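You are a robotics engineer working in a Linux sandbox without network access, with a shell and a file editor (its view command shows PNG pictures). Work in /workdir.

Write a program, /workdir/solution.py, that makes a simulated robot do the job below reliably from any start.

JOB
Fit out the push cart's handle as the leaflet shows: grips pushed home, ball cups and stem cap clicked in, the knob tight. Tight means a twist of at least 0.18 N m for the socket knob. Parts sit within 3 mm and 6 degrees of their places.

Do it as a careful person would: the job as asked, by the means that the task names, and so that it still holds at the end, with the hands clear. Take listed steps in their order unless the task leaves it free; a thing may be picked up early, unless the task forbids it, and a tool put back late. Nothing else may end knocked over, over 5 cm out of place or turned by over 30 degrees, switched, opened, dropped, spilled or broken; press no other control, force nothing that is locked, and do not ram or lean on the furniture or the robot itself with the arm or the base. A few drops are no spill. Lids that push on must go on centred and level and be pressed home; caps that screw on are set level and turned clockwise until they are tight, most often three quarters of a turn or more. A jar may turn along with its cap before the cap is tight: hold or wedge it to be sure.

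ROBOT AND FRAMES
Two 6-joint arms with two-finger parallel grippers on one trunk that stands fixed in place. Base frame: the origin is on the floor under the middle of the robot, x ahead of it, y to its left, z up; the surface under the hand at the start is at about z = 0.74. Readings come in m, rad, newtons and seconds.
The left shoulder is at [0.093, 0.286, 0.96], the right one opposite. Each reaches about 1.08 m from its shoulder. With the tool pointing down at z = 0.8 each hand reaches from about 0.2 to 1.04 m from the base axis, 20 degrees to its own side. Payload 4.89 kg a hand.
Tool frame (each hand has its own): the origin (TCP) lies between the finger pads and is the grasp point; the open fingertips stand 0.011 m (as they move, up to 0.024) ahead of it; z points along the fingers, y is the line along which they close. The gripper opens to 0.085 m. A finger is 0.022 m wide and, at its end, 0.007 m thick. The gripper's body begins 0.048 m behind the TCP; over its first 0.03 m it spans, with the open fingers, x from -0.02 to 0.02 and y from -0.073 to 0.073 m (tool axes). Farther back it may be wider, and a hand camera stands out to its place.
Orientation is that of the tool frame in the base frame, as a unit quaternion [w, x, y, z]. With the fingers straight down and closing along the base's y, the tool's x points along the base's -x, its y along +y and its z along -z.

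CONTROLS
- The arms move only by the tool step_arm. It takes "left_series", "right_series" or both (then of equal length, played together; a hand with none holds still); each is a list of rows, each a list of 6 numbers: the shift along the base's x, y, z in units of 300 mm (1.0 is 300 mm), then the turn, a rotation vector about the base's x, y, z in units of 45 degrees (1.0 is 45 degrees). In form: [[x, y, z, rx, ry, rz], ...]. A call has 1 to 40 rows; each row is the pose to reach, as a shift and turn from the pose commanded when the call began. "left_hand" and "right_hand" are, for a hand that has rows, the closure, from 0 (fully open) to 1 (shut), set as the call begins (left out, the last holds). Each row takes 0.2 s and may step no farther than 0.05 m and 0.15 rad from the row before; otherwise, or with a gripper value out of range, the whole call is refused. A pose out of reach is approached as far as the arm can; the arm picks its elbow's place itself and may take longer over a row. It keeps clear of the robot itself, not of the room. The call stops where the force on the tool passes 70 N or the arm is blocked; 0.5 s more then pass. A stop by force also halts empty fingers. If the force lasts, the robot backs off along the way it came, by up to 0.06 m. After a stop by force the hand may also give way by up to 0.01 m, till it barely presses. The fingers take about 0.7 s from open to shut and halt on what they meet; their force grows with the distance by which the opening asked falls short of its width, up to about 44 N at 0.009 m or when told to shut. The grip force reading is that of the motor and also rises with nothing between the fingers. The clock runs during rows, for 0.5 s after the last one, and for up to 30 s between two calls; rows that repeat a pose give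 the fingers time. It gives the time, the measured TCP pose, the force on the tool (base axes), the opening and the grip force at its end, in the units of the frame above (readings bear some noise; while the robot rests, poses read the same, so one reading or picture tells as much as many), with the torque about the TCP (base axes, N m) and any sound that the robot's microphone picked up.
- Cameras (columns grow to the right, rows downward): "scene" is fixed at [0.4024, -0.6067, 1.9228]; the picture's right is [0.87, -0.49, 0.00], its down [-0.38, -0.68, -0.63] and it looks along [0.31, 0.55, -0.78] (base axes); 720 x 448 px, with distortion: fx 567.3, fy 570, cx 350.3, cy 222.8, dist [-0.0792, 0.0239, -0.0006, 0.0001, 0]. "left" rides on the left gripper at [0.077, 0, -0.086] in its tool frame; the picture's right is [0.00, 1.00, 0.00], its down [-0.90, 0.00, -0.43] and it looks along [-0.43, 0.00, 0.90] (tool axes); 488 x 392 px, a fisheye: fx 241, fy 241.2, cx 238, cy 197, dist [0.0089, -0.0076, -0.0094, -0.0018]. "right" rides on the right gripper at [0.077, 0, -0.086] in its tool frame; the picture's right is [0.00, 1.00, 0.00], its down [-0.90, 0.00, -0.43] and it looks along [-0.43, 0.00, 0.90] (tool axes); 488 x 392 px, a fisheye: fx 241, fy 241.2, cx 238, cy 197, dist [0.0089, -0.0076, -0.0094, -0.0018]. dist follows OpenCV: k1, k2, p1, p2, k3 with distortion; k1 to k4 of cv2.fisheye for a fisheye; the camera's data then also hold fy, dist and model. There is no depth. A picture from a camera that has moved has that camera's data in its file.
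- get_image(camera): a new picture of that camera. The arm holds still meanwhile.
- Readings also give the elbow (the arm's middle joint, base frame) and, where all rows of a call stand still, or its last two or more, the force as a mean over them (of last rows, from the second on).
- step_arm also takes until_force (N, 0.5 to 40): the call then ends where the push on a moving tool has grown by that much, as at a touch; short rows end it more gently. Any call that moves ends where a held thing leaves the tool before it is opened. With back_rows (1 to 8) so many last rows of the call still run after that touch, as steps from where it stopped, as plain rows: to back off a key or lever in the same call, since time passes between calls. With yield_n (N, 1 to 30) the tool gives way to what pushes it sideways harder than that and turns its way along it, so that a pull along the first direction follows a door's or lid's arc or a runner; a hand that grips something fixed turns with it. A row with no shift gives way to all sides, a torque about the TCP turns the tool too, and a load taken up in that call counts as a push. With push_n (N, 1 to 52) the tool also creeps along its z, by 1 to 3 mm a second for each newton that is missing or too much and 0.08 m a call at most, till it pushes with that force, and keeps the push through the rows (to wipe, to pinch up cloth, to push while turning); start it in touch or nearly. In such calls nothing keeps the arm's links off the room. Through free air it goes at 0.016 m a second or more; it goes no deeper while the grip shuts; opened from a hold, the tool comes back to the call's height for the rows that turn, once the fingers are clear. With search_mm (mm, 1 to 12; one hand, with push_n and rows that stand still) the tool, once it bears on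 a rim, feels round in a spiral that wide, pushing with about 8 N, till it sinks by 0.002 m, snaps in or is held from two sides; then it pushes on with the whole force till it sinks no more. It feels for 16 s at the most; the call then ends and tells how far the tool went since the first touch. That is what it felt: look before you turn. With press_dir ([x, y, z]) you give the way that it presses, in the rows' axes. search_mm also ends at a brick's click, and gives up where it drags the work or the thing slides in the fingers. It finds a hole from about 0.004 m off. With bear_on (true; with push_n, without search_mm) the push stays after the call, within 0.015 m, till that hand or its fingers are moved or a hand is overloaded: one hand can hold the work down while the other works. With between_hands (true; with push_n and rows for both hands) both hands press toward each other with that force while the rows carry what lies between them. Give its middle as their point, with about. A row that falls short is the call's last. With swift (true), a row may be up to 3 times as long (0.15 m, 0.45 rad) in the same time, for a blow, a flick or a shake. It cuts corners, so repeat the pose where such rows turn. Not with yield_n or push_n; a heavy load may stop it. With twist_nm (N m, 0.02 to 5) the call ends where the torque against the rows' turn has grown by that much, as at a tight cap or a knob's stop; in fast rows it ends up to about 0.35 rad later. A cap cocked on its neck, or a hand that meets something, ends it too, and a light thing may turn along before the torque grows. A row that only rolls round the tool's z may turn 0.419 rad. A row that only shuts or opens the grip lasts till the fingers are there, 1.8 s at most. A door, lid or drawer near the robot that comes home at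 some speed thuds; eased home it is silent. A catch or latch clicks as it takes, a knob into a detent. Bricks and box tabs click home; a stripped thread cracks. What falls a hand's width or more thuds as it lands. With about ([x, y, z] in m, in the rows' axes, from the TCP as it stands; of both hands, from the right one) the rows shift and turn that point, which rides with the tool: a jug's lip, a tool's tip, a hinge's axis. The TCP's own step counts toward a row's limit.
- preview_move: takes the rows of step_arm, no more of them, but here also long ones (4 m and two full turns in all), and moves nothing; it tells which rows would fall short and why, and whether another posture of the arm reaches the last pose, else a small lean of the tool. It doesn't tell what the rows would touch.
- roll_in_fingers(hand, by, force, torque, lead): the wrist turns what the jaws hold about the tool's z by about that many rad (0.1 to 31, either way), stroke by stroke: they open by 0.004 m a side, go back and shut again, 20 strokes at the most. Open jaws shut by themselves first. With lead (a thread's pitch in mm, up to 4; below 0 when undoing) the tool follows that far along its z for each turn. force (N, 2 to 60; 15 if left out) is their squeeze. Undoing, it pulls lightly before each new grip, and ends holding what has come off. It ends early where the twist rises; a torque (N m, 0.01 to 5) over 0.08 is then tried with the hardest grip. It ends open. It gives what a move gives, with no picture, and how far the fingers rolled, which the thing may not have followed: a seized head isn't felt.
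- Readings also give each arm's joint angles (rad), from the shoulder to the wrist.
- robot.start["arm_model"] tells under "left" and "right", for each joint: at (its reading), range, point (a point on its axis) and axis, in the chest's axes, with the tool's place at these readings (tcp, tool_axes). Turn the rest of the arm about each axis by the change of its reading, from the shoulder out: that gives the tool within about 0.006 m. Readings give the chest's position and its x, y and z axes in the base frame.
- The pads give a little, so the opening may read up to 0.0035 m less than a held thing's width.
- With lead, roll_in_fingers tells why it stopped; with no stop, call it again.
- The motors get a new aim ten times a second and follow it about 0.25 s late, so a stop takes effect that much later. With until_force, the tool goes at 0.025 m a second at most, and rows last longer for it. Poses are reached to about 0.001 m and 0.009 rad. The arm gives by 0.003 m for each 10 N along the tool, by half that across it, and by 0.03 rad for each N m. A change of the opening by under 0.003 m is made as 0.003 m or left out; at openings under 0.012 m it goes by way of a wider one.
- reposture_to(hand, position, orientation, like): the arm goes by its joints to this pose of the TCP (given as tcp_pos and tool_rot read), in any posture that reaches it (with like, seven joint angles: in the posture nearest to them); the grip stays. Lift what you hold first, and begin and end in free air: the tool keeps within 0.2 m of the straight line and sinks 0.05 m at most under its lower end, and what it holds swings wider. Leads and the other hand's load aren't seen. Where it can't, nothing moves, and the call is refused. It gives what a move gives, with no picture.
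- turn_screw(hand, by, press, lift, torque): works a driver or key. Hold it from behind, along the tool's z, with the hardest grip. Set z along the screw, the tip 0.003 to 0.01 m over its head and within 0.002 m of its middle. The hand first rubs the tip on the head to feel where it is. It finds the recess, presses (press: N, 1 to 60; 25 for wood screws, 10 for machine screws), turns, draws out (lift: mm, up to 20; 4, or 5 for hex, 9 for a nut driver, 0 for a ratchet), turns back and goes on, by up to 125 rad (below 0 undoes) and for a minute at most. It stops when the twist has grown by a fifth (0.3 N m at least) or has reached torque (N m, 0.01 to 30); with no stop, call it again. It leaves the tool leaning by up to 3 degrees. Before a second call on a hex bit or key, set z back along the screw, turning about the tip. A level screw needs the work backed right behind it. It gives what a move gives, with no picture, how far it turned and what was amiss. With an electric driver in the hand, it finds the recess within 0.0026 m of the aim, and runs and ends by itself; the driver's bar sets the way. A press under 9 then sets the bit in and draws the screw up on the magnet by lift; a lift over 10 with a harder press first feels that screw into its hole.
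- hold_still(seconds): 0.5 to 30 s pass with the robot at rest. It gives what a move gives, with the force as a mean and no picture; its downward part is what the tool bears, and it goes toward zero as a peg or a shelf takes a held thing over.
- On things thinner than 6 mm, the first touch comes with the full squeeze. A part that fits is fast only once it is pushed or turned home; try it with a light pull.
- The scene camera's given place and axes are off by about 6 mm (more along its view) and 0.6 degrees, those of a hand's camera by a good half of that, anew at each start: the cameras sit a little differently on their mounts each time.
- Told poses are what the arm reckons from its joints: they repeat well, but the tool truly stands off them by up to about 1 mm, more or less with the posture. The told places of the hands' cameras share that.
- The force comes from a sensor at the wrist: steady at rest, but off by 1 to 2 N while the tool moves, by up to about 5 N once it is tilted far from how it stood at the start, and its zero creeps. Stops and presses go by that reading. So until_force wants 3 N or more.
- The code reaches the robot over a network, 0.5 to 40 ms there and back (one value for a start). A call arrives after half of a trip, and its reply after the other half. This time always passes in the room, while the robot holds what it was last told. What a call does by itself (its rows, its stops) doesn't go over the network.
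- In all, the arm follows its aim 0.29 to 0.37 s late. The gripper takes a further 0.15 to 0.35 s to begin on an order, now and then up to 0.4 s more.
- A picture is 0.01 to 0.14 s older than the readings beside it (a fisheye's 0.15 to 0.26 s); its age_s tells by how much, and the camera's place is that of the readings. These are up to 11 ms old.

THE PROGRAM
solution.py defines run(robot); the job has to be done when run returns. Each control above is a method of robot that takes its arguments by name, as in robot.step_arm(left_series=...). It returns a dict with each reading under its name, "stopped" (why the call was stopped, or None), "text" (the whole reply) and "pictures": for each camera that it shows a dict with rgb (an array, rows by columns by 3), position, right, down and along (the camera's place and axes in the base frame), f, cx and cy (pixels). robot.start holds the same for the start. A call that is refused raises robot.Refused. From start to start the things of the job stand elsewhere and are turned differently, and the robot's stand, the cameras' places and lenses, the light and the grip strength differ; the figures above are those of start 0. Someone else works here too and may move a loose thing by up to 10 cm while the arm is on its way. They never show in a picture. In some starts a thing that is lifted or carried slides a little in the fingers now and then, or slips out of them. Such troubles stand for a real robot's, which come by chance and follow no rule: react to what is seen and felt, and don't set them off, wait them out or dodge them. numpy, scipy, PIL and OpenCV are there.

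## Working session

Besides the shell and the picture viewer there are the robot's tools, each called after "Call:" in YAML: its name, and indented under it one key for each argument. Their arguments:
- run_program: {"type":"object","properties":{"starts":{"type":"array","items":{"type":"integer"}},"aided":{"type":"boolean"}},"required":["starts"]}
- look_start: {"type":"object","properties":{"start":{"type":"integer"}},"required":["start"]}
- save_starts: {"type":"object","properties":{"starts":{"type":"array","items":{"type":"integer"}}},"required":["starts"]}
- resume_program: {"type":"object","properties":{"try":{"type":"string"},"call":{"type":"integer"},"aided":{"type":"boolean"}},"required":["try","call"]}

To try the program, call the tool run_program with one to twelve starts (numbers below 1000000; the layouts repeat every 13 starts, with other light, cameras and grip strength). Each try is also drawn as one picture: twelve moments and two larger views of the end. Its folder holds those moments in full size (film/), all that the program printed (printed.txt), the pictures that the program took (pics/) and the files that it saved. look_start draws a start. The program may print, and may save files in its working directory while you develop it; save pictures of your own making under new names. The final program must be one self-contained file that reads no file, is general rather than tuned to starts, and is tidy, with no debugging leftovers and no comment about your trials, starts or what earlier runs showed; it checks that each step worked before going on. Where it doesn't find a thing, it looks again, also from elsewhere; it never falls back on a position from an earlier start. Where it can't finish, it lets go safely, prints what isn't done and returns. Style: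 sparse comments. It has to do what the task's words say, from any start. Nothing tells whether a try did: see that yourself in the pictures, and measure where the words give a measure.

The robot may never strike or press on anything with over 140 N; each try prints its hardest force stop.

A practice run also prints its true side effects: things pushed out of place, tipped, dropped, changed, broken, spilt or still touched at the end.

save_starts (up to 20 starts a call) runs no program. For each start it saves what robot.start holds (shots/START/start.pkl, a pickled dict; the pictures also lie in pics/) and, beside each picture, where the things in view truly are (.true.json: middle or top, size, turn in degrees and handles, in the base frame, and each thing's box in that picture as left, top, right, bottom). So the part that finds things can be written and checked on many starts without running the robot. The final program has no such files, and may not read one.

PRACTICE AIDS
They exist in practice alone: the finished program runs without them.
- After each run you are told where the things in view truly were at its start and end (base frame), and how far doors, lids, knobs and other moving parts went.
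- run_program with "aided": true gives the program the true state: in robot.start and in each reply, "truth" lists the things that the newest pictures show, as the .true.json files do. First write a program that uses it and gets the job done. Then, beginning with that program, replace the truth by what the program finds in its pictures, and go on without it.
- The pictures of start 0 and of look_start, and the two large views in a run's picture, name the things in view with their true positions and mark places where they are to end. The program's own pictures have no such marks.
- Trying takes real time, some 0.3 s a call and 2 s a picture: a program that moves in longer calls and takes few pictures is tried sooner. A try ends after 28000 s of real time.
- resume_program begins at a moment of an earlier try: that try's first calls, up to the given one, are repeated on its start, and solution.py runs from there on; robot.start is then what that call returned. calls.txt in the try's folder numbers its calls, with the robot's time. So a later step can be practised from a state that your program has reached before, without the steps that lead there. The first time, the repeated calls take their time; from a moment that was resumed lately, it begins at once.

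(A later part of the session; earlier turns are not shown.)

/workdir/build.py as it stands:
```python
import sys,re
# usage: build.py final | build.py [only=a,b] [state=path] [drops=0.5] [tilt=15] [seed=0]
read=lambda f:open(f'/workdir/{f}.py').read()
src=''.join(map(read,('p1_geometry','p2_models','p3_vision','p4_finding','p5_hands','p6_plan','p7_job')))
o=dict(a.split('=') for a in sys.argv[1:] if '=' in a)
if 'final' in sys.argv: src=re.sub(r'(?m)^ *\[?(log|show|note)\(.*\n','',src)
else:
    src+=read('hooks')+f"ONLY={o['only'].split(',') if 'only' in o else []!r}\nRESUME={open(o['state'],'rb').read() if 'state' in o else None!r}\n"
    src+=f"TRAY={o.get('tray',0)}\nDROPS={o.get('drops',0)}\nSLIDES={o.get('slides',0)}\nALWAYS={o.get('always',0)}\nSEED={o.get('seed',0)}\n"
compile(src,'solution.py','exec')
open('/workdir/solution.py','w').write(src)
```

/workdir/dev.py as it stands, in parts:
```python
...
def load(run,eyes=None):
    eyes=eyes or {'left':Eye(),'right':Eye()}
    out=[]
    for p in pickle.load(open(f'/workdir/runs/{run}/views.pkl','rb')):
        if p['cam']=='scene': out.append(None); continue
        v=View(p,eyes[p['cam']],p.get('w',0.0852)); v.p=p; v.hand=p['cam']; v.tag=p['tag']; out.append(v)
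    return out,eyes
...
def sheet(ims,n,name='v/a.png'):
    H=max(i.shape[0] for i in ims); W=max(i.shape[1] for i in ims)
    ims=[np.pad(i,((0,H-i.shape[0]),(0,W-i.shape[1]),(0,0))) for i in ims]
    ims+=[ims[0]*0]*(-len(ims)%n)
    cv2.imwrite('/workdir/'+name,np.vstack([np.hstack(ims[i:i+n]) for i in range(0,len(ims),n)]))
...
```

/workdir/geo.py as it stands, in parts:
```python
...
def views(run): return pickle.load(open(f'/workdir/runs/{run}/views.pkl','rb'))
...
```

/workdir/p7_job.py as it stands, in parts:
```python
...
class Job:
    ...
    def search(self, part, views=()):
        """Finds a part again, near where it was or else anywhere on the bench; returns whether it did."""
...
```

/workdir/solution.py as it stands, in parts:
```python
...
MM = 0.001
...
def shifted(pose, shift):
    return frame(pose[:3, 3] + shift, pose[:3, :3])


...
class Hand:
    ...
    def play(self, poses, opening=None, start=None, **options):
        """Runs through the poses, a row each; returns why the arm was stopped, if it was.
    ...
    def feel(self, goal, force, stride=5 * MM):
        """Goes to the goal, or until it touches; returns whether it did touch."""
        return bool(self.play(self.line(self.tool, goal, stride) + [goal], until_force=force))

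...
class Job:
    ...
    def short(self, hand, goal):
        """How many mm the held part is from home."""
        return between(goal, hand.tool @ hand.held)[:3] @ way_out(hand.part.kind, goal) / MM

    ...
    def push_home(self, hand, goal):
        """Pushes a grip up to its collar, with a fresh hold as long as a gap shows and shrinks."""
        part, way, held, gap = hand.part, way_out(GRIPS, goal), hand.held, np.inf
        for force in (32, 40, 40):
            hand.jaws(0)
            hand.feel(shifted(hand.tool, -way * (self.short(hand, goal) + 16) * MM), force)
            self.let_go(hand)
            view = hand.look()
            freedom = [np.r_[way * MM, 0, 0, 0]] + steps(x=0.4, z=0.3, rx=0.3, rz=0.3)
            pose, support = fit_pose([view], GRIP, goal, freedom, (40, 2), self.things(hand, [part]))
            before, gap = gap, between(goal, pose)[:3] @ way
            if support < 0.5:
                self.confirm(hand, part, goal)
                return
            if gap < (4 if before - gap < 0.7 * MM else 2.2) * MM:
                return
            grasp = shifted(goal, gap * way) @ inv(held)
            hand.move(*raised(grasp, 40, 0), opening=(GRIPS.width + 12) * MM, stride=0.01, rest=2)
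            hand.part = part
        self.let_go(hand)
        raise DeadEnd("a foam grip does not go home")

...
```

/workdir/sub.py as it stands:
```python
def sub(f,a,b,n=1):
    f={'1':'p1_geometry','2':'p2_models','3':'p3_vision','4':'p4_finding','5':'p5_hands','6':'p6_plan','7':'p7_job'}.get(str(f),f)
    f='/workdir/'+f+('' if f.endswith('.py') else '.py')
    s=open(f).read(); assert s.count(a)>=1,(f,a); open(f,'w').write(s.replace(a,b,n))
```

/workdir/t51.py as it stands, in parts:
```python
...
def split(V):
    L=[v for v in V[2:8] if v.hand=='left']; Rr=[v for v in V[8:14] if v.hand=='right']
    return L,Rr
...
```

View /workdir/v/sheet.png

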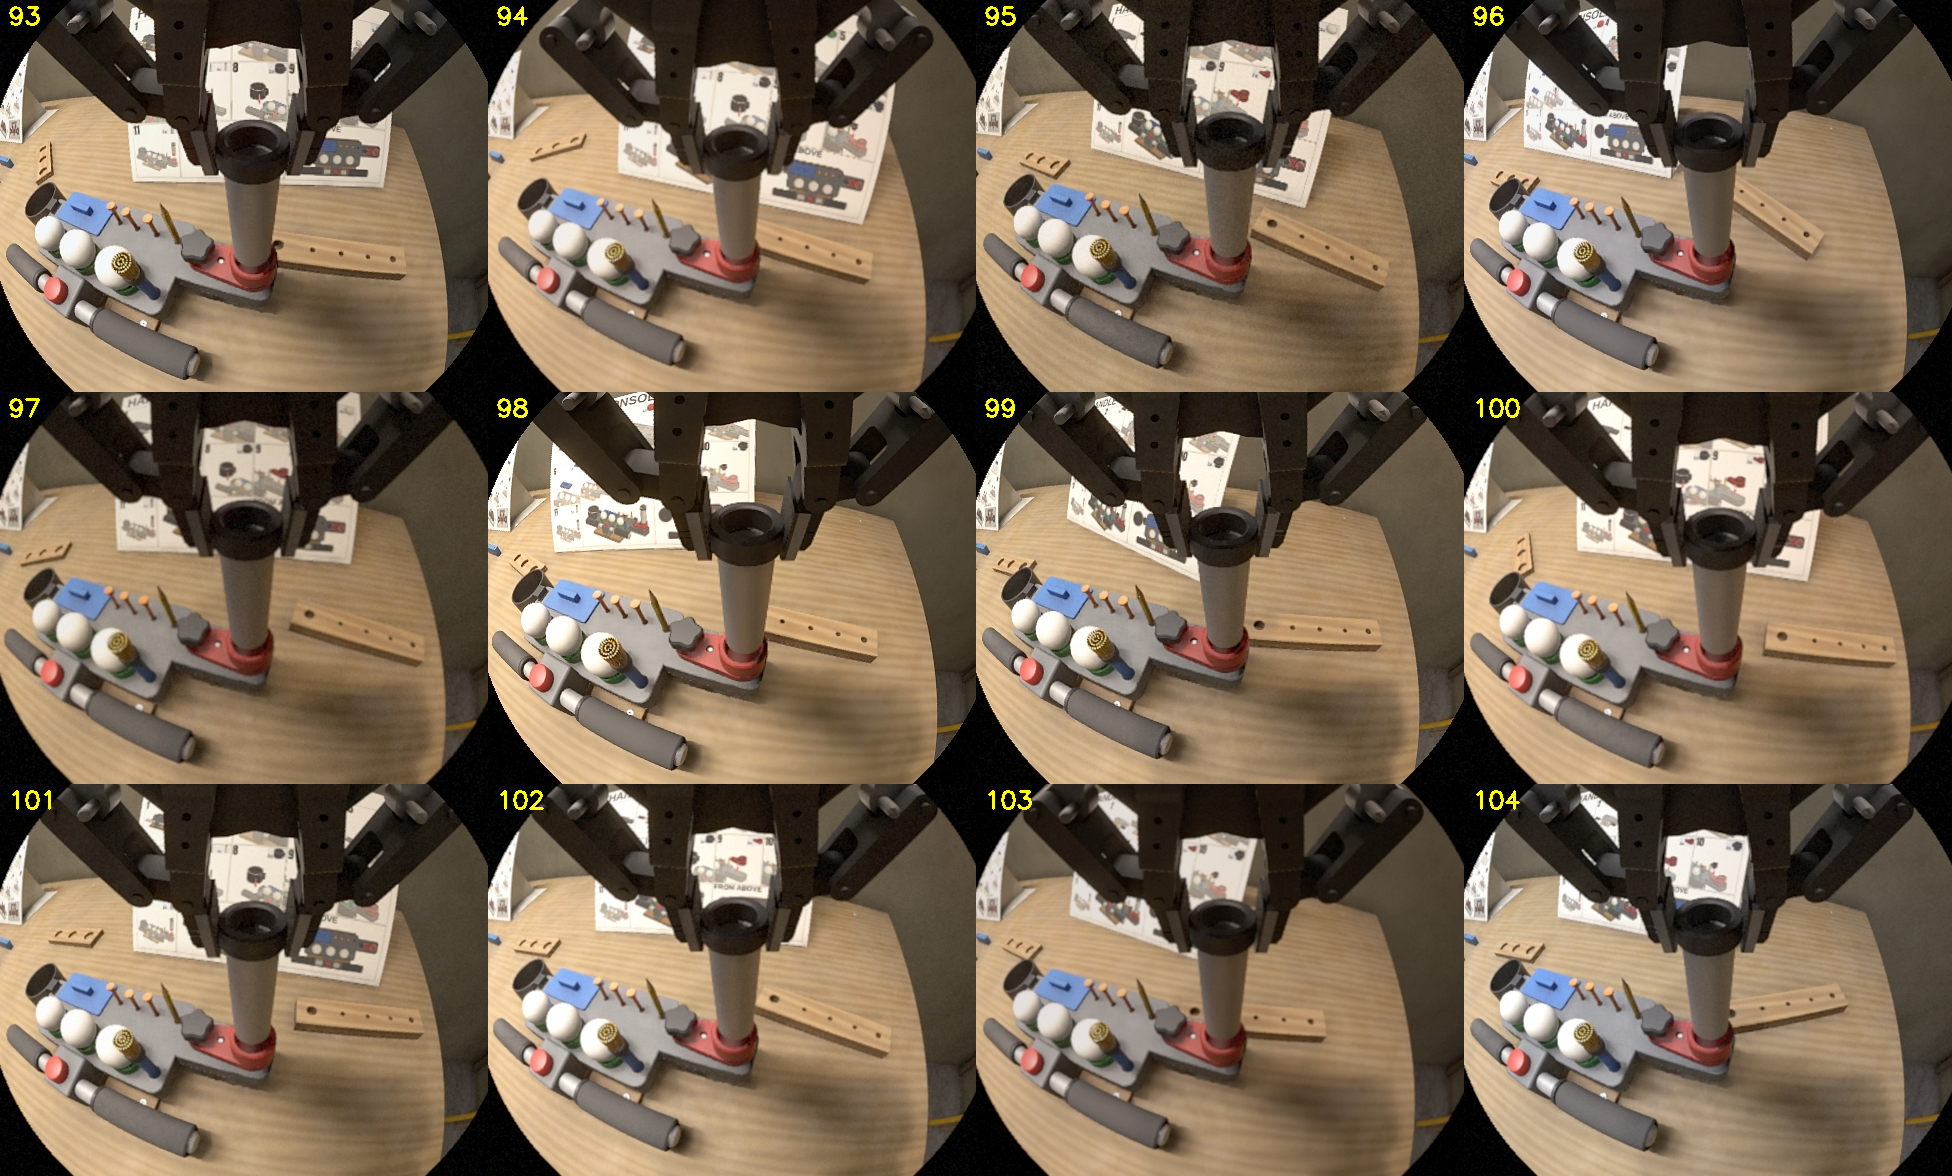

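```bash
cd /workdir && sed -n 24,75p runs/028_start104/calls.txt | tr '\n' ';'; echo; python3 - <<'E'
import glob,re
for d in sorted(glob.glob('runs/02[1234]_start*')):
    L=open(d+'/log.txt').read().split('\n') if glob.glob(d+'/log.txt') else []
    out=[]
    for i,l in enumerate(L):
        if l.startswith('   > pushed'):
            j=i-1
            while not L[j][:1].isdigit(): j-=1
            F=re.search(r' F (\[.*?\])',L[j])[1]; st=' '.join(L[j+1:i])
            m=re.search(r'row (\d+)',st)
            t=next((x for x in L[i:i+14] if '> TRUE [' in x or 'pushed' in x and x is not l),'')
            out.append(f"{L[j].split()[2]}r stop {m and m[1]} F{eval(F)[1]} {l.split()[-1]} {t.split(',')[1] if 'TRUE' in t else 'again'}")
    print(d[5:].replace('_start',' '),' | '.join(out))
E
python3 build.py only=grip
```

```text
24 65.9 s step_arm;25 69.7 s step_arm;26 69.7 s get_image;27 70.6 s step_arm;28 72.8 s step_arm;29 74.5 s step_arm;30 75.5 s step_arm;31 78.9 s step_arm;32 78.9 s get_image;33 80.2 s step_arm;34 81.0 s step_arm;35 83.1 s step_arm;36 84.5 s step_arm;37 89.4 s step_arm;38 90.6 s step_arm;39 92.3 s step_arm;40 92.3 s get_image;41 95.8 s step_arm;42 99.2 s step_arm;43 99.2 s get_image;44 103.6 s step_arm;45 108.4 s step_arm;46 109.6 s step_arm;47 109.6 s get_image;48 114.5 s step_arm;49 115.6 s step_arm;50 115.6 s get_image;51 119.7 s step_arm;52 119.7 s get_image;53 126.6 s step_arm;54 129.4 s step_arm;55 129.4 s get_image;56 133.7 s step_arm;57 133.7 s get_image;58 137.1 s step_arm;59 137.1 s get_image;60 149.2 s step_arm;61 153.6 s step_arm;62 153.6 s get_image;63 154.5 s step_arm;64 156.6 s step_arm;65 158.5 s step_arm;66 159.5 s step_arm;67 166.2 s step_arm;68 166.2 s get_image;69 167.8 s step_arm;70 168.6 s step_arm;71 169.8 s step_arm;72 182.4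 s step_arm;73 184.0 s step_arm;74 185.3 s step_arm;75 188.1 s step_arm;
021 35 21r stop 21 F2.1 -1.22  0.196 | 6r stop 6 F-2.0 -0.15  -0.016
021 36 6r stop 6 F4.3 0.27  0.196 | 6r stop 6 F-2.7 0.07  -0.016
021 37 21r stop 21 F1.6 0.16  0.196 | 6r stop 6 F-0.9 0.3  -0.016
021 38 11r stop 11 F4.2 -1.44  0.196 | 6r stop 6 F-1.4 0.64  -0.017
021 39 6r stop 6 F2.4 0.59  0.196 | 11r stop 11 F-1.8 -2.12  -0.016
021 40 6r stop 6 F-0.5 0.94  0.196 | 6r stop 6 F-5.5 0.46  -0.016
021 41 6r stop 6 F2.6 -1.06  0.196 | 6r stop 6 F-2.2 0.21  -0.016
021 42 6r stop 6 F2.6 0.1  0.196 | 6r stop 6 F-2.6 -0.41  -0.016
021 43 10r stop 10 F2.8 -2.46  0.196 | 6r stop 6 F-2.1 0.74  -0.016
021 44 7r stop None F13.6 -9.64  0.196 | 7r stop 7 F-1.6 0.04  -0.016
021 45 6r stop 6 F3.7 0.47  0.196 | 6r stop 6 F-3.0 1.57  -0.016
021 46 6r stop 6 F2.4 0.16  0.196 | 6r stop 6 F-1.8 -0.98  -0.017
022 47 6r stop 6 F1.5 0.09  0.196 | 6r stop 6 F-1.4 0.8 again | 4r stop 4 F3.0 0.75  -0.018
022 48 7r stop 7 F2.2 -0.01  0.196 | 6r stop 6 F-1.6 0.68  -0.016
022 49 6r stop 6 F1.4 1.72  0.196 | 6r stop 6 F-2.6 0.38  -0.016
022 50 6r stop 6 F2.1 0.06  0.196 | 6r stop 6 F-2.4 0.18  -0.016
022 51 10r stop 10 F1.8 -0.48  0.196 | 6r stop 6 F-1.6 0.55  -0.016
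022 52 6r stop 6 F1.5 0.07  0.196 | 5r stop 5 F-2.4 -1.55  -0.016
022 53 6r stop 6 F1.3 1.14  0.196 | 6r stop 6 F-4.4 1.3  -0.016
022 54 6r stop 6 F3.0 0.63  0.196 | 6r stop 6 F-2.8 0.62  -0.016
022 55 6r stop 6 F1.5 0.53  0.196 | 7r stop 7 F-2.8 -1.98  -0.016
022 56 6r stop 6 F2.7 -1.21  0.196 | 7r stop 7 F-1.6 -2.65  -0.016
022 57 5r stop 5 F2.2 -2.07  0.196 | 6r stop 6 F-2.4 0.06  -0.016
022 58 6r stop 6 F2.3 -0.3  0.196 | 10r stop 10 F-5.4 -0.18  -0.016
023 59 7r stop 7 F1.9 -0.5  0.196 | 7r stop 7 F-4.2 0.5  -0.016
023 60 7r stop 7 F3.5 1.13  0.196 | 7r stop 7 F-2.6 1.01  -0.016
023 61 13r stop 13 F3.3 -2.04  0.196 | 7r stop 7 F-2.8 0.69  -0.016
023 62 7r stop 7 F0.9 0.16  0.196 | 12r stop 12 F-2.3 0.16  -0.016
023 63 10r stop 10 F2.3 -1.98  0.196 | 7r stop 7 F-2.0 0.05  -0.016
023 64 7r stop 7 F2.0 -1.23  0.196 | 7r stop 7 F-2.3 0.27  -0.016
023 65 7r stop 7 F2.0 0.01  0.196 | 10r stop 10 F-3.6 -2.18  -0.016
023 66 7r stop 7 F2.2 1.08  0.196 | 8r stop 8 F-2.5 1.1  -0.016
023 67 11r stop None F32.5 -4.36  0.197 | 10r stop 10 F-1.7 0.43  -0.016
023 68 8r stop 8 F1.6 0.39  0.196 | 7r stop 7 F-1.4 0.73  -0.016
023 69 7r stop 7 F2.1 -0.67  0.196 | 7r stop 7 F-3.1 0.12  -0.016
023 70 6r stop 6 F3.3 -1.87  0.196 | 7r stop 7 F-4.6 0.61  -0.016
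024 71 7r stop 7 F2.3 0.08  0.196 | 22r stop 22 F-4.0 -0.03  -0.016
024 72 12r stop 12 F2.8 0.42  0.196 | 7r stop 7 F-1.3 0.75  -0.016
024 73 7r stop 7 F2.9 0.2  0.196 | 8r stop 8 F-1.8 -0.06  -0.016
024 74 
024 75 7r stop 7 F1.9 -0.2  0.196 | 12r stop 12 F-2.6 -0.93  -0.016
024 76 8r stop 8 F2.1 0.07  0.196 | 12r stop 12 F-3.1 0.62  -0.016
024 77 11r stop 11 F1.1 0.34  0.196 | 7r stop 7 F-1.5 -0.18  -0.016
024 78 22r stop 22 F2.4 0.34  0.196 | 7r stop 7 F-1.5 -0.22  -0.016
024 79 7r stop 7 F2.8 0.17  0.196 | 22r stop 22 F-3.9 0.37  -0.016
024 80 7r stop 7 F1.2 0.28  0.196 | 8r stop 8 F-3.0 0.47  -0.016
024 81 7r stop 7 F2.6 -0.18  0.196 | 12r stop 12 F-1.7 -0.24  -0.016
024 82 7r stop 7 F2.5 -0.21  0.196 | 7r stop 7 F-3.5 0.58  -0.016
```

```bash
cd /workdir && grep -n "pushed" runs/022_start47/log.txt; awk '/===== foam grip right/{f=1} f{print; n++} n>50{exit}' runs/022_start47/log.txt | cut -c1-190; ls runs/022_start47/*gap*
```

```text
77:   > pushed 0.09
110:   > pushed 0.8
119:   > pushed 0.75
   > ===== foam grip right 6.3 0.97 [0, 0]
57 l 12  t 133.2 [0.6193, 0.4596, 0.9996] F [0.3, -0.2, -0.2] M [0.06, 0.07, 0.01] w 0.0388 0.0
58 r 15 {right_hand: 0.52} t 136.9 [0.6742, 0.0522, 0.8092] F [0.5, 0.1, 0.8] M [-0.01, 0.06, 0.02] w 0.0405 0.0
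59 look right
   > sighted foam grip [-0.66  0.38 -0.01  0.    0.    0.73] 0.91
60 r 1  t 138.0 [0.6744, 0.0523, 0.8031] F [0.2, 0.1, 0.8] M [-0.03, 0.01, 0.01] w 0.0405 0.0
61 r 4 {until_force: 6} t 140.1 [0.6745, 0.0523, 0.7683] F [0.1, 0.0, 0.6] M [0.0, 0.01, 0.02] w 0.0407 0.1
62 r 1 {right_hand: 0.69} t 142.1 [0.6743, 0.0522, 0.7685] F [0.0, 0.0, 0.7] M [-0.03, 0.0, 0.01] w 0.0288 10.1
   > grasp miss [-0.36  0.16 -0.27 -3.48  3.66  1.59] 0.0288
63 r 2  t 143.3 [0.674, 0.0522, 0.7799] F [0.1, 0.1, -0.1] M [0.0, 0.01, 0.0] w 0.0288 9.3
64 r 24  t 149.0 [0.7356, -0.1589, 0.8233] F [-0.1, 0.1, -0.2] M [-0.03, -0.02, -0.02] w 0.0288 9.4
65 r 7  t 151.1 [0.7528, -0.1505, 0.8049] F [0.2, 0.3, 0.3] M [-0.06, 0.05, 0.02] w 0.0288 9.6
66 look right
   > held [-0.1   0.23 -0.   -0.04  0.47  3.37] 0.8
   > TRUE slide [-0.0, -1.0, -0.0] tilt 1 pitch 0
   > console [0.3  0.82 0.03 0.   0.   0.  ] 0.78
67 r 3  t 152.6 [0.7533, -0.1401, 0.8042] F [-0.2, -0.2, 0.0] M [0.01, -0.04, 0.0] w 0.0288 9.7
68 r 4 {until_force: 8} t 153.8 [0.7536, -0.1358, 0.8042] F [-0.2, 0.8, 0.0] M [-0.08, 0.04, 0.04] w 0.0323 16.6
   | stopped in row 3 (right hand): touch
   > first touch True 100.49 [ -0.02 100.5   -0.1   -0.99  -3.83  -0.55]
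69 r 2 {push_n: 10, search_mm: 4} t 166.5 [0.7535, -0.057, 0.8036] F [0.1, -0.1, 0.3] M [0.01, 0.05, 0.01] w 0.0328 22.8
70 r 4 {until_force: 4} t 168.1 [0.7533, -0.0468, 0.8038] F [0.2, -0.2, 0.6] M [0.02, 0.01, 0.0] w 0.0328 22.8
   > searched 11.49 [ 0.28 11.5   0.3  -0.99 -3.83 -0.55]
71 r 1 {right_hand: 1.0} t 169.0 [0.7533, -0.0468, 0.8038] F [-0.1, -0.1, 0.4] M [0.01, -0.03, 0.02] w 0.0328 22.8
72 r 6 {until_force: 32} t 171.0 [0.7535, -0.0359, 0.8034] F [-0.6, -1.4, 1.0] M [-0.26, -0.03, -0.02] w 0.0328 22.7
   | stopped in row 6 (right hand): touch
   > pushed 0.8
73 r 1 {right_hand: 0.54} t 172.1 [0.7532, -0.0353, 0.8036] F [-0.1, -0.3, 0.4] M [0.03, -0.03, 0.0] w 0.0388 0.2
74 r 6  t 174.0 [0.7533, -0.0355, 0.8488] F [-0.3, 0.1, 0.1] M [-0.03, -0.05, -0.01] w 0.0388 0.1
75 look right
   > gap 2.8 0.78
76 r 9 {right_hand: 0.47} t 176.7 [0.7535, -0.0386, 0.8043] F [0.1, 0.4, 0.4] M [-0.08, 0.01, 0.02] w 0.0448 0.0
77 r 1 {right_hand: 1.0} t 178.2 [0.7535, -0.0386, 0.8043] F [-0.4, 0.5, 0.4] M [-0.07, 0.0, 0.03] w 0.0328 22.8
78 r 4 {until_force: 40} t 179.8 [0.7533, -0.0358, 0.8039] F [-0.4, 3.0, 0.2] M [-0.25, 0.06, 0.04] w 0.0328 22.9
   | stopped in row 4 (right hand): touch
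   > pushed 0.75
79 r 1 {right_hand: 0.54} t 181.1 [0.7537, -0.0369, 0.8041] F [0.0, 0.1, 0.4] M [-0.01, 0.0, 0.01] w 0.0388 0.0
80 r 6  t 183.1 [0.7535, -0.0369, 0.849] F [0.1, 0.5, 0.1] M [-0.07, 0.01, -0.02] w 0.0388 0.1
81 look right
   > gap 3.1 0.93
   > TRUE [0.753, -0.018, 0.791] 90.0 4
STATE 81 stem cap
   > ===== stem cap left 15.0 1.22 [0, 0]
82 r 14  t 188.4 [0.6207, -0.3801, 1.0004] F [0.2, 0.1, 0.3] M [-0.03, 0.05, 0.0] w 0.0388 0.0
83 l 12 {left_hand: 0.48} t 191.6 [0.6886, 0.1927, 0.796] F [0.9, -0.5, 0.7] M [0.08, 0.15, 0.01] w 0.044 0.0
84 look left
   > sighted stem cap [-1.26  0.8  -0.02  0.    0.    0.  ] 0.87
85 l 1  t 192.6 [0.6871, 0.1935, 0.7901] F [0.5, -0.6, 0.3] M [0.08, 0.1, 0.01] w 0.044 0.0
86 l 3 {until_force: 6} t 194.3 [0.6877, 0.1934, 0.7663] F [0.0, -0.7, 0.8] M [0.11, 0.02, 0.0] w 0.044 0.0
87 l 1 {left_hand: 1.0} t 196.5 [0.6877, 0.1934, 0.7663] F [-0.2, -0.6, 0.9] M [0.1, -0.01, 0.0] w 0.0276 22.8
   > grasp miss [-0.2   0.07 -0.17 -4.17  5.42 -1.73] 0.0276
runs/022_start47/d056_gap.jpg
runs/022_start47/d075_gap.jpg
runs/022_start47/d081_gap.jpg
```

Call:
run_program:
  starts: [104,47]
  aided: true

```text
start 104: the program ran to its end; ended at 142 s after 61 calls; force stops 0; side effects: none; picture: runs/029_start104/film.png
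truly, at the start (base frame, m): foam grip middle [0.72, 0.267, 0.756], turned -89.0 degrees; foam grip middle [0.665, 0.103, 0.756], turned -57.0 degrees; golf ball middle [0.942, 0.435, 0.77], turned -86.0 degrees; golf ball middle [0.946, 0.377, 0.77], turned -86.0 degrees; golf ball middle [0.95, 0.319, 0.77], turned -86.0 degrees; golf tee middle [0.938, -0.14, 0.772], turned -65.0 degrees; golf tee middle [0.954, -0.172, 0.772], turned -65.0 degrees; golf tee middle [0.969, -0.205, 0.772], turned -65.0 degrees; score pencil middle [0.982, -0.237, 0.789], turned -65.0 degrees; club brush middle [0.919, -0.102, 0.793], turned -65.0 degrees; console lid middle [0.772, 0.462, 0.752], turned -93.0 degrees; drink holder middle [0.67, 0.393, 0.768], turned -78.0 degrees; umbrella socket middle [0.838, -0.156, 0.758], turned -116.0 degrees; umbrella tube middle [0.746, -0.277, 0.795], turned -98.0 degrees; stem cap middle [0.658, 0.238, 0.747], turned -56.0 degrees; ball cup middle [0.908, 0.513, 0.751], turned -106.0 degrees
truly, at the end (base frame, m): foam grip middle [0.753, 0.196, 0.791], turned -90.0 degrees; foam grip middle [0.753, -0.016, 0.791], turned 90.0 degrees; golf ball middle [0.942, 0.435, 0.77], turned -86.0 degrees; golf ball middle [0.946, 0.377, 0.77], turned -86.0 degrees; golf ball middle [0.95, 0.319, 0.77], turned -86.0 degrees; console lid middle [0.772, 0.462, 0.752], turned -93.0 degrees; drink holder middle [0.67, 0.393, 0.768], turned -78.0 degrees; umbrella socket middle [0.838, -0.156, 0.758], turned -116.0 degrees; umbrella tube middle [0.746, -0.277, 0.795], turned -98.0 degrees; stem cap middle [0.658, 0.238, 0.747], turned -56.0 degrees; ball cup middle [0.908, 0.513, 0.751], turned -106.0 degrees; ball cup middle [0.844, 0.469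, 0.751], turned -81.0 degrees; ball cup middle [0.843, 0.274, 0.751], turned -83.0 degrees; socket knob middle [0.65, -0.038, 0.751], turned -52.0 degrees; clamp knob middle [0.765, 0.648, 0.751], turned -90.0 degrees; filler rod middle [0.685, 0.75, 0.756], turned -90.0 degrees
The handle is fitted out.

start 47: the program ran to its end; ended at 157 s after 67 calls; force stops 0; side effects: none; picture: runs/029_start47/film.png
truly, at the start (base frame, m): foam grip middle [0.797, 0.275, 0.756], turned -74.0 degrees; foam grip middle [0.681, 0.034, 0.756], turned -69.0 degrees; golf ball middle [0.911, 0.479, 0.77], turned -87.0 degrees; golf ball middle [0.915, 0.421, 0.77], turned -87.0 degrees; golf ball middle [0.918, 0.363, 0.77], turned -87.0 degrees; golf tee middle [0.928, -0.199, 0.772], turned -82.0 degrees; golf tee middle [0.933, -0.234, 0.772], turned -82.0 degrees; score pencil middle [0.937, -0.269, 0.789], turned -82.0 degrees; club brush middle [0.915, -0.121, 0.793], turned -82.0 degrees; console lid middle [0.781, 0.416, 0.752], turned -92.0 degrees; drink holder middle [0.673, 0.413, 0.768], turned -97.0 degrees; umbrella socket middle [0.821, -0.229, 0.758], turned -66.0 degrees; umbrella tube middle [0.694, -0.245, 0.795], turned -75.0 degrees; stem cap middle [0.689, 0.193, 0.747], turned -64.0 degrees; ball cup middle [0.807, 0.507, 0.751], turned -98.0 degrees; ball cup middle [0.848, 0.444, 0.751], turned -95.0 degrees
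truly, at the end (base frame, m): foam grip middle [0.753, 0.196, 0.791], turned -90.0 degrees; foam grip middle [0.753, -0.019, 0.791], turned 90.0 degrees; golf ball middle [0.911, 0.479, 0.77], turned -87.0 degrees; golf ball middle [0.915, 0.421, 0.77], turned -87.0 degrees; golf ball middle [0.918, 0.363, 0.77], turned -87.0 degrees; score pencil middle [0.937, -0.269, 0.789], turned -82.0 degrees; club brush middle [0.915, -0.121, 0.793], turned -82.0 degrees; console lid middle [0.781, 0.416, 0.752], turned -92.0 degrees; drink holder middle [0.673, 0.413, 0.768], turned -97.0 degrees; umbrella socket middle [0.821, -0.229, 0.758], turned -66.0 degrees; umbrella tube middle [0.694, -0.245, 0.795], turned -75.0 degrees; stem cap middle [0.689, 0.193, 0.747], turned -64.0 degrees; ball cup middle [0.807, 0.507, 0.751], turned -98.0 degrees; ball cup middle [0.848, 0.444, 0.751], turned -95.0 degrees; ball cup middle [0.869, 0.258, 0.751], turned -73.0 degrees; socket knob middle [0.798, -0.054, 0.751], turned -88.0 degrees
The handle is fitted out.
```

```bash
cd /workdir && for s in 47 104; do awk '/===== foam grip right/{f=1} f{print; n++} n>50{exit}' runs/029_start$s/log.txt | sed -n '12,60p' | cut -c1-190; echo; done; ls runs/029_start47/*gap*
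```

```text
48 r 7  t 117.5 [0.7525, -0.1502, 0.8031] F [0.2, 0.2, 0.2] M [-0.03, 0.02, 0.02] w 0.0288 8.9
49 look right
   > held [-0.36  0.25 -0.09  0.01 -0.35 -1.69] 0.79
   > TRUE slide [-0.0, -1.0, -0.0] tilt 1 pitch 0
   > console [0.47 0.84 0.05 0.   0.   0.  ] 0.86
50 r 3 {until_force: 5} t 119.0 [0.7526, -0.1403, 0.8035] F [0.0, -0.3, 0.2] M [0.05, -0.03, 0.01] w 0.0288 9.2
51 r 1  t 119.9 [0.7536, -0.1402, 0.8036] F [0.1, 0.0, 0.1] M [0.0, -0.02, 0.0] w 0.0288 8.5
52 r 5 {until_force: 8} t 121.2 [0.7528, -0.1367, 0.8033] F [-0.1, 0.6, 0.2] M [-0.09, -0.03, 0.01] w 0.0323 16.3
   | stopped in row 4 (right hand): touch
   > first touch True 101.02 [  0.73 101.     0.17   1.89   0.38   1.62]
53 r 2 {push_n: 10, search_mm: 4} t 133.9 [0.7531, -0.0694, 0.8032] F [-1.6, -1.9, -1.8] M [-0.04, 0.03, 0.02] w 0.0328 22.3
54 r 5 {until_force: 4} t 135.6 [0.7532, -0.0588, 0.8032] F [-0.5, -1.3, -2.1] M [-0.04, 0.04, 0.01] w 0.0328 22.5
   > searched 23.12 [ 0.33 23.1   0.27  1.89  0.38  1.62]
55 r 1 {right_hand: 1.0} t 136.6 [0.7532, -0.0586, 0.8032] F [-0.4, -0.7, -2.4] M [-0.01, 0.05, 0.0] w 0.0328 22.5
56 r 9 {until_force: 32} t 138.9 [0.7536, -0.0363, 0.8028] F [-1.1, -1.2, -0.7] M [-0.07, 0.03, 0.0] w 0.0328 22.8
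   | stopped in row 9 (right hand): touch
   > pushed 0.79
57 r 1 {right_hand: 0.54} t 140.3 [0.7535, -0.0359, 0.8027] F [0.5, -0.5, 0.4] M [0.08, 0.05, 0.0] w 0.0388 0.0
58 r 6  t 142.2 [0.7534, -0.0361, 0.8481] F [0.2, 0.0, -0.5] M [-0.01, 0.02, 0.0] w 0.0388 0.1
59 look right
   > gap 2.8 0.83
60 r 9 {right_hand: 0.47} t 144.9 [0.7537, -0.038, 0.8031] F [0.0, 0.1, 0.4] M [-0.03, -0.01, 0.01] w 0.0448 0.0
61 r 1 {right_hand: 1.0} t 146.9 [0.7535, -0.038, 0.803] F [-1.4, 0.4, 0.2] M [-0.04, -0.03, 0.01] w 0.0328 23.0
62 r 5 {until_force: 40} t 148.6 [0.7533, -0.0359, 0.8027] F [-1.1, 1.1, 0.4] M [-0.03, 0.06, 0.05] w 0.0328 22.5
   | stopped in row 5 (right hand): touch
   > pushed 0.57
63 r 1 {right_hand: 0.54} t 150.4 [0.7538, -0.037, 0.8028] F [0.0, 0.3, 0.4] M [-0.04, -0.01, 0.01] w 0.0388 0.0
64 r 6  t 152.3 [0.7542, -0.0368, 0.8483] F [-0.1, 0.4, -0.2] M [-0.06, -0.03, 0.0] w 0.0388 0.0
65 look right
   > gap 4.0 0.9
   > TRUE [0.753, -0.019, 0.791] 90.0 2
66 l 1  t 153.4 [0.6196, 0.4589, 0.9993] F [1.5, -0.3, 0.8] M [0.05, 0.2, -0.01] w 0.0388 0.1
67 r 14  t 156.9 [0.6204, -0.3801, 1.0] F [0.3, 0.3, 0.4] M [-0.06, 0.04, 0.01] w 0.0388 0.0
END 67

49 look right
   > held [-0.35  0.28 -0.05 -0.03 -0.08  1.37] 0.74
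   > TRUE slide [-1.0, -0.0, 1.0] tilt 1 pitch 0
   > console [0. 0. 0. 0. 0. 0.] 0.0
50 r 3 {until_force: 5} t 115.5 [0.754, -0.1408, 0.8035] F [0.4, -1.0, -0.4] M [0.13, 0.05, 0.01] w 0.0293 8.2
51 r 1  t 116.3 [0.7534, -0.1404, 0.8036] F [1.4, 0.1, -0.4] M [-0.02, 0.2, -0.01] w 0.0293 8.2
52 r 5 {until_force: 8} t 117.5 [0.7528, -0.1367, 0.8039] F [0.2, 1.2, 0.0] M [-0.16, 0.03, -0.01] w 0.0324 20.4
   | stopped in row 3 (right hand): touch
   > first touch True 100.86 [  0.62 100.79  -0.54   6.5   -1.36   1.11]
53 r 2 {push_n: 10, search_mm: 4} t 130.1 [0.7529, -0.0573, 0.8035] F [0.1, -1.0, -0.2] M [0.15, 0.0, 0.0] w 0.0329 19.6
54 r 5 {until_force: 4} t 131.7 [0.7528, -0.0469, 0.8035] F [0.7, -1.1, -0.4] M [0.15, 0.07, 0.0] w 0.0329 19.3
   > searched 11.06 [ 0.62 10.99 -0.14  6.5  -1.36  1.11]
55 r 1 {right_hand: 1.0} t 133.0 [0.7528, -0.0469, 0.8035] F [0.4, -1.3, -0.4] M [0.17, 0.06, -0.01] w 0.0329 30.3
56 r 7 {until_force: 32} t 134.9 [0.7534, -0.0359, 0.8026] F [-0.1, -1.9, -0.3] M [-0.09, -0.04, -0.01] w 0.0329 30.5
   | stopped in row 7 (right hand): touch
   > pushed 0.23
57 r 1 {right_hand: 0.54} t 136.1 [0.7538, -0.0354, 0.8027] F [0.5, -0.3, -0.4] M [0.04, 0.07, -0.01] w 0.0389 0.1
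58 r 6  t 137.9 [0.7535, -0.0354, 0.848] F [0.6, -0.7, 0.0] M [0.1, 0.09, -0.01] w 0.0389 0.0
59 look right
   > gap 1.9 0.81
   > TRUE [0.753, -0.016, 0.791] 90.0 2
60 l 1  t 138.8 [0.6207, 0.4602, 0.9996] F [0.5, 0.1, -0.3] M [0.02, 0.06, 0.0] w 0.0389 0.1
61 r 12  t 141.8 [0.6198, -0.3796, 1.0001] F [1.1, 0.3, -0.2] M [-0.05, 0.18, 0.0] w 0.0389 0.1
END 61

runs/029_start47/d039_gap.jpg
runs/029_start47/d059_gap.jpg
runs/029_start47/d065_gap.jpg
```

```bash
cd /workdir && python3 - <<'E'
import pickle,cv2,numpy as np
V=pickle.load(open('runs/029_start47/views.pkl','rb'))
for v in V[-4:]: print(v['tag'],[(t['centre'],t['yaw'],t['tilt']) for t in v['truth'] if 'grip' in t['name']])
V=pickle.load(open('runs/022_start47/views.pkl','rb'))
for v in V:
    if v['tag'] in('75','81'): print(v['tag'],[(t['centre'],t['yaw'],t['tilt']) for t in v['truth'] if 'grip' in t['name']])
ims=[cv2.imread(f) for f in ('runs/029_start47/d059_gap.jpg','runs/029_start47/d065_gap.jpg','runs/029_start104/d059_gap.jpg','runs/029_start47/d039_gap.jpg')]
cv2.imwrite('v/sheet.png',np.vstack([np.hstack(ims[:2]),np.hstack(ims[2:])]))
E
```

```text
42 [([0.753, 0.196, 0.791], -90.0, 3), ([0.681, 0.034, 0.756], -69.0, 0)]
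49 [([0.753, 0.196, 0.791], -90.0, 3), ([0.753, -0.13, 0.792], 90.0, 1)]
59 [([0.753, 0.196, 0.791], -90.0, 3), ([0.753, -0.016, 0.791], 90.0, 2)]
65 [([0.753, 0.196, 0.791], -90.0, 3), ([0.753, -0.019, 0.791], 90.0, 2)]
75 [([0.753, 0.196, 0.791], -90.0, 3), ([0.753, -0.017, 0.791], 90.0, 4)]
81 [([0.753, 0.196, 0.791], -90.0, 3), ([0.753, -0.018, 0.791], 90.0, 4)]
```

View /workdir/v/sheet.png

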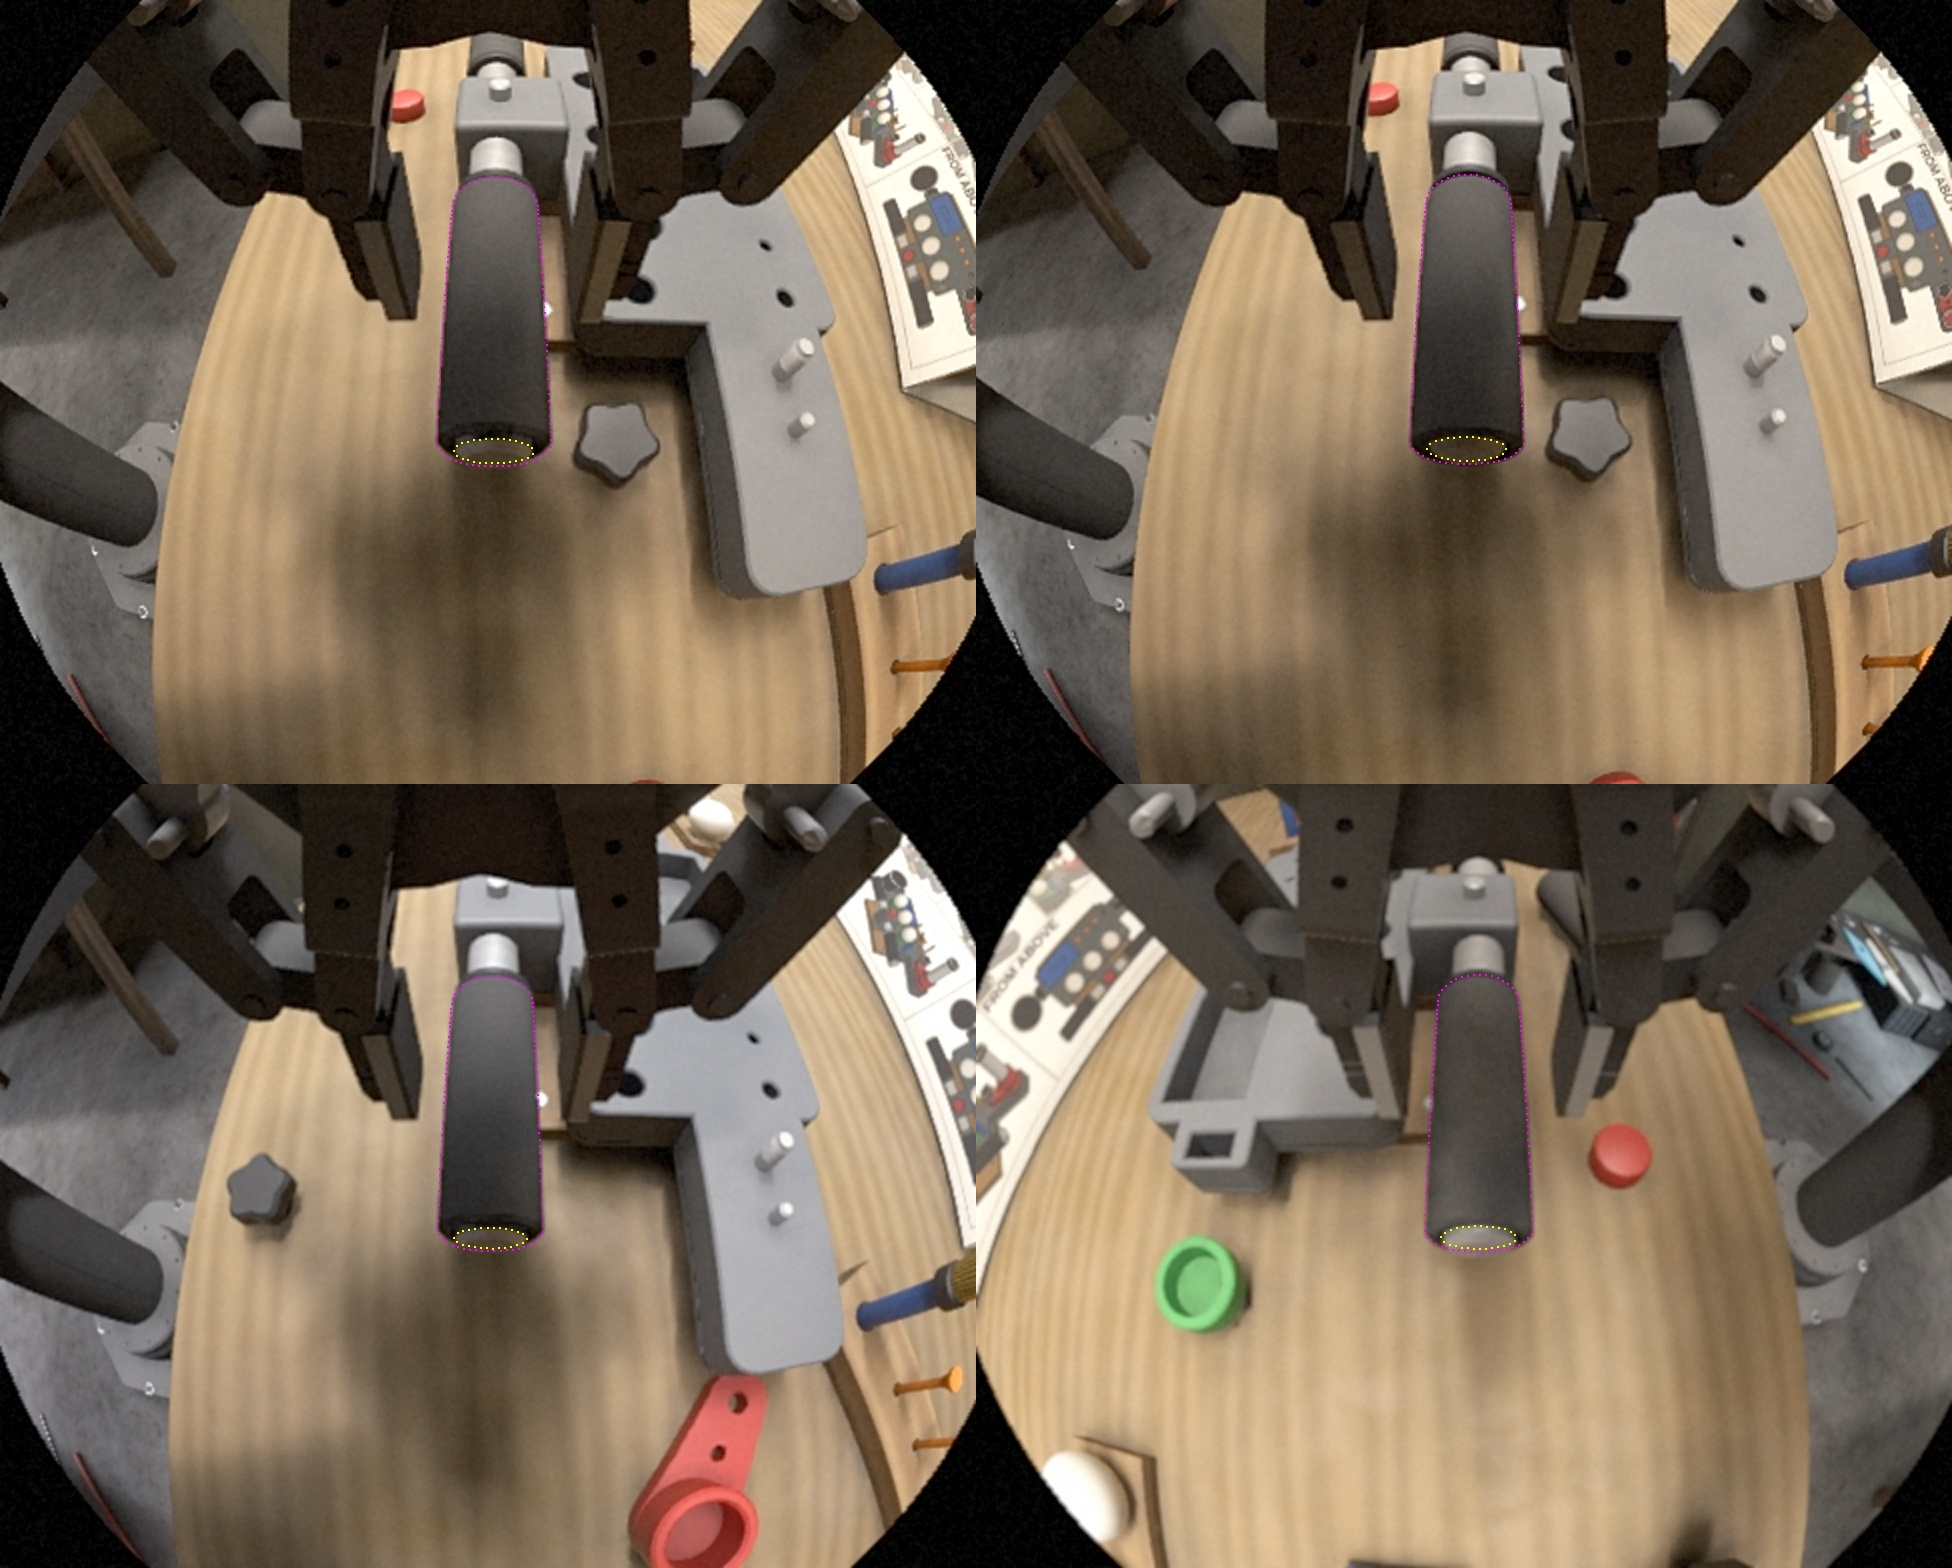

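```bash
cd /workdir && python3 - <<'E'
from sub import sub
sub(7,"""            hand.feel(shifted(hand.tool, -way * (self.short(hand, goal) + 16) * MM), force)
""","""            if hand.feel(shifted(hand.tool, -way * (self.short(hand, goal) + 16) * MM), force):
                # The arm eases off after a stop and takes the grip along, so it bears on again while the jaws open.
                hand.play([shifted(hand.tool, -way * 4 * MM)] * 2)
""")
E
python3 build.py only=grip && sed -i 's/if gap < (4 if before - gap < 0.7 \* MM else 2.2) \* MM:/if force == 40:/' solution.py && grep -c "if force == 40" solution.py
```

```text
1
```

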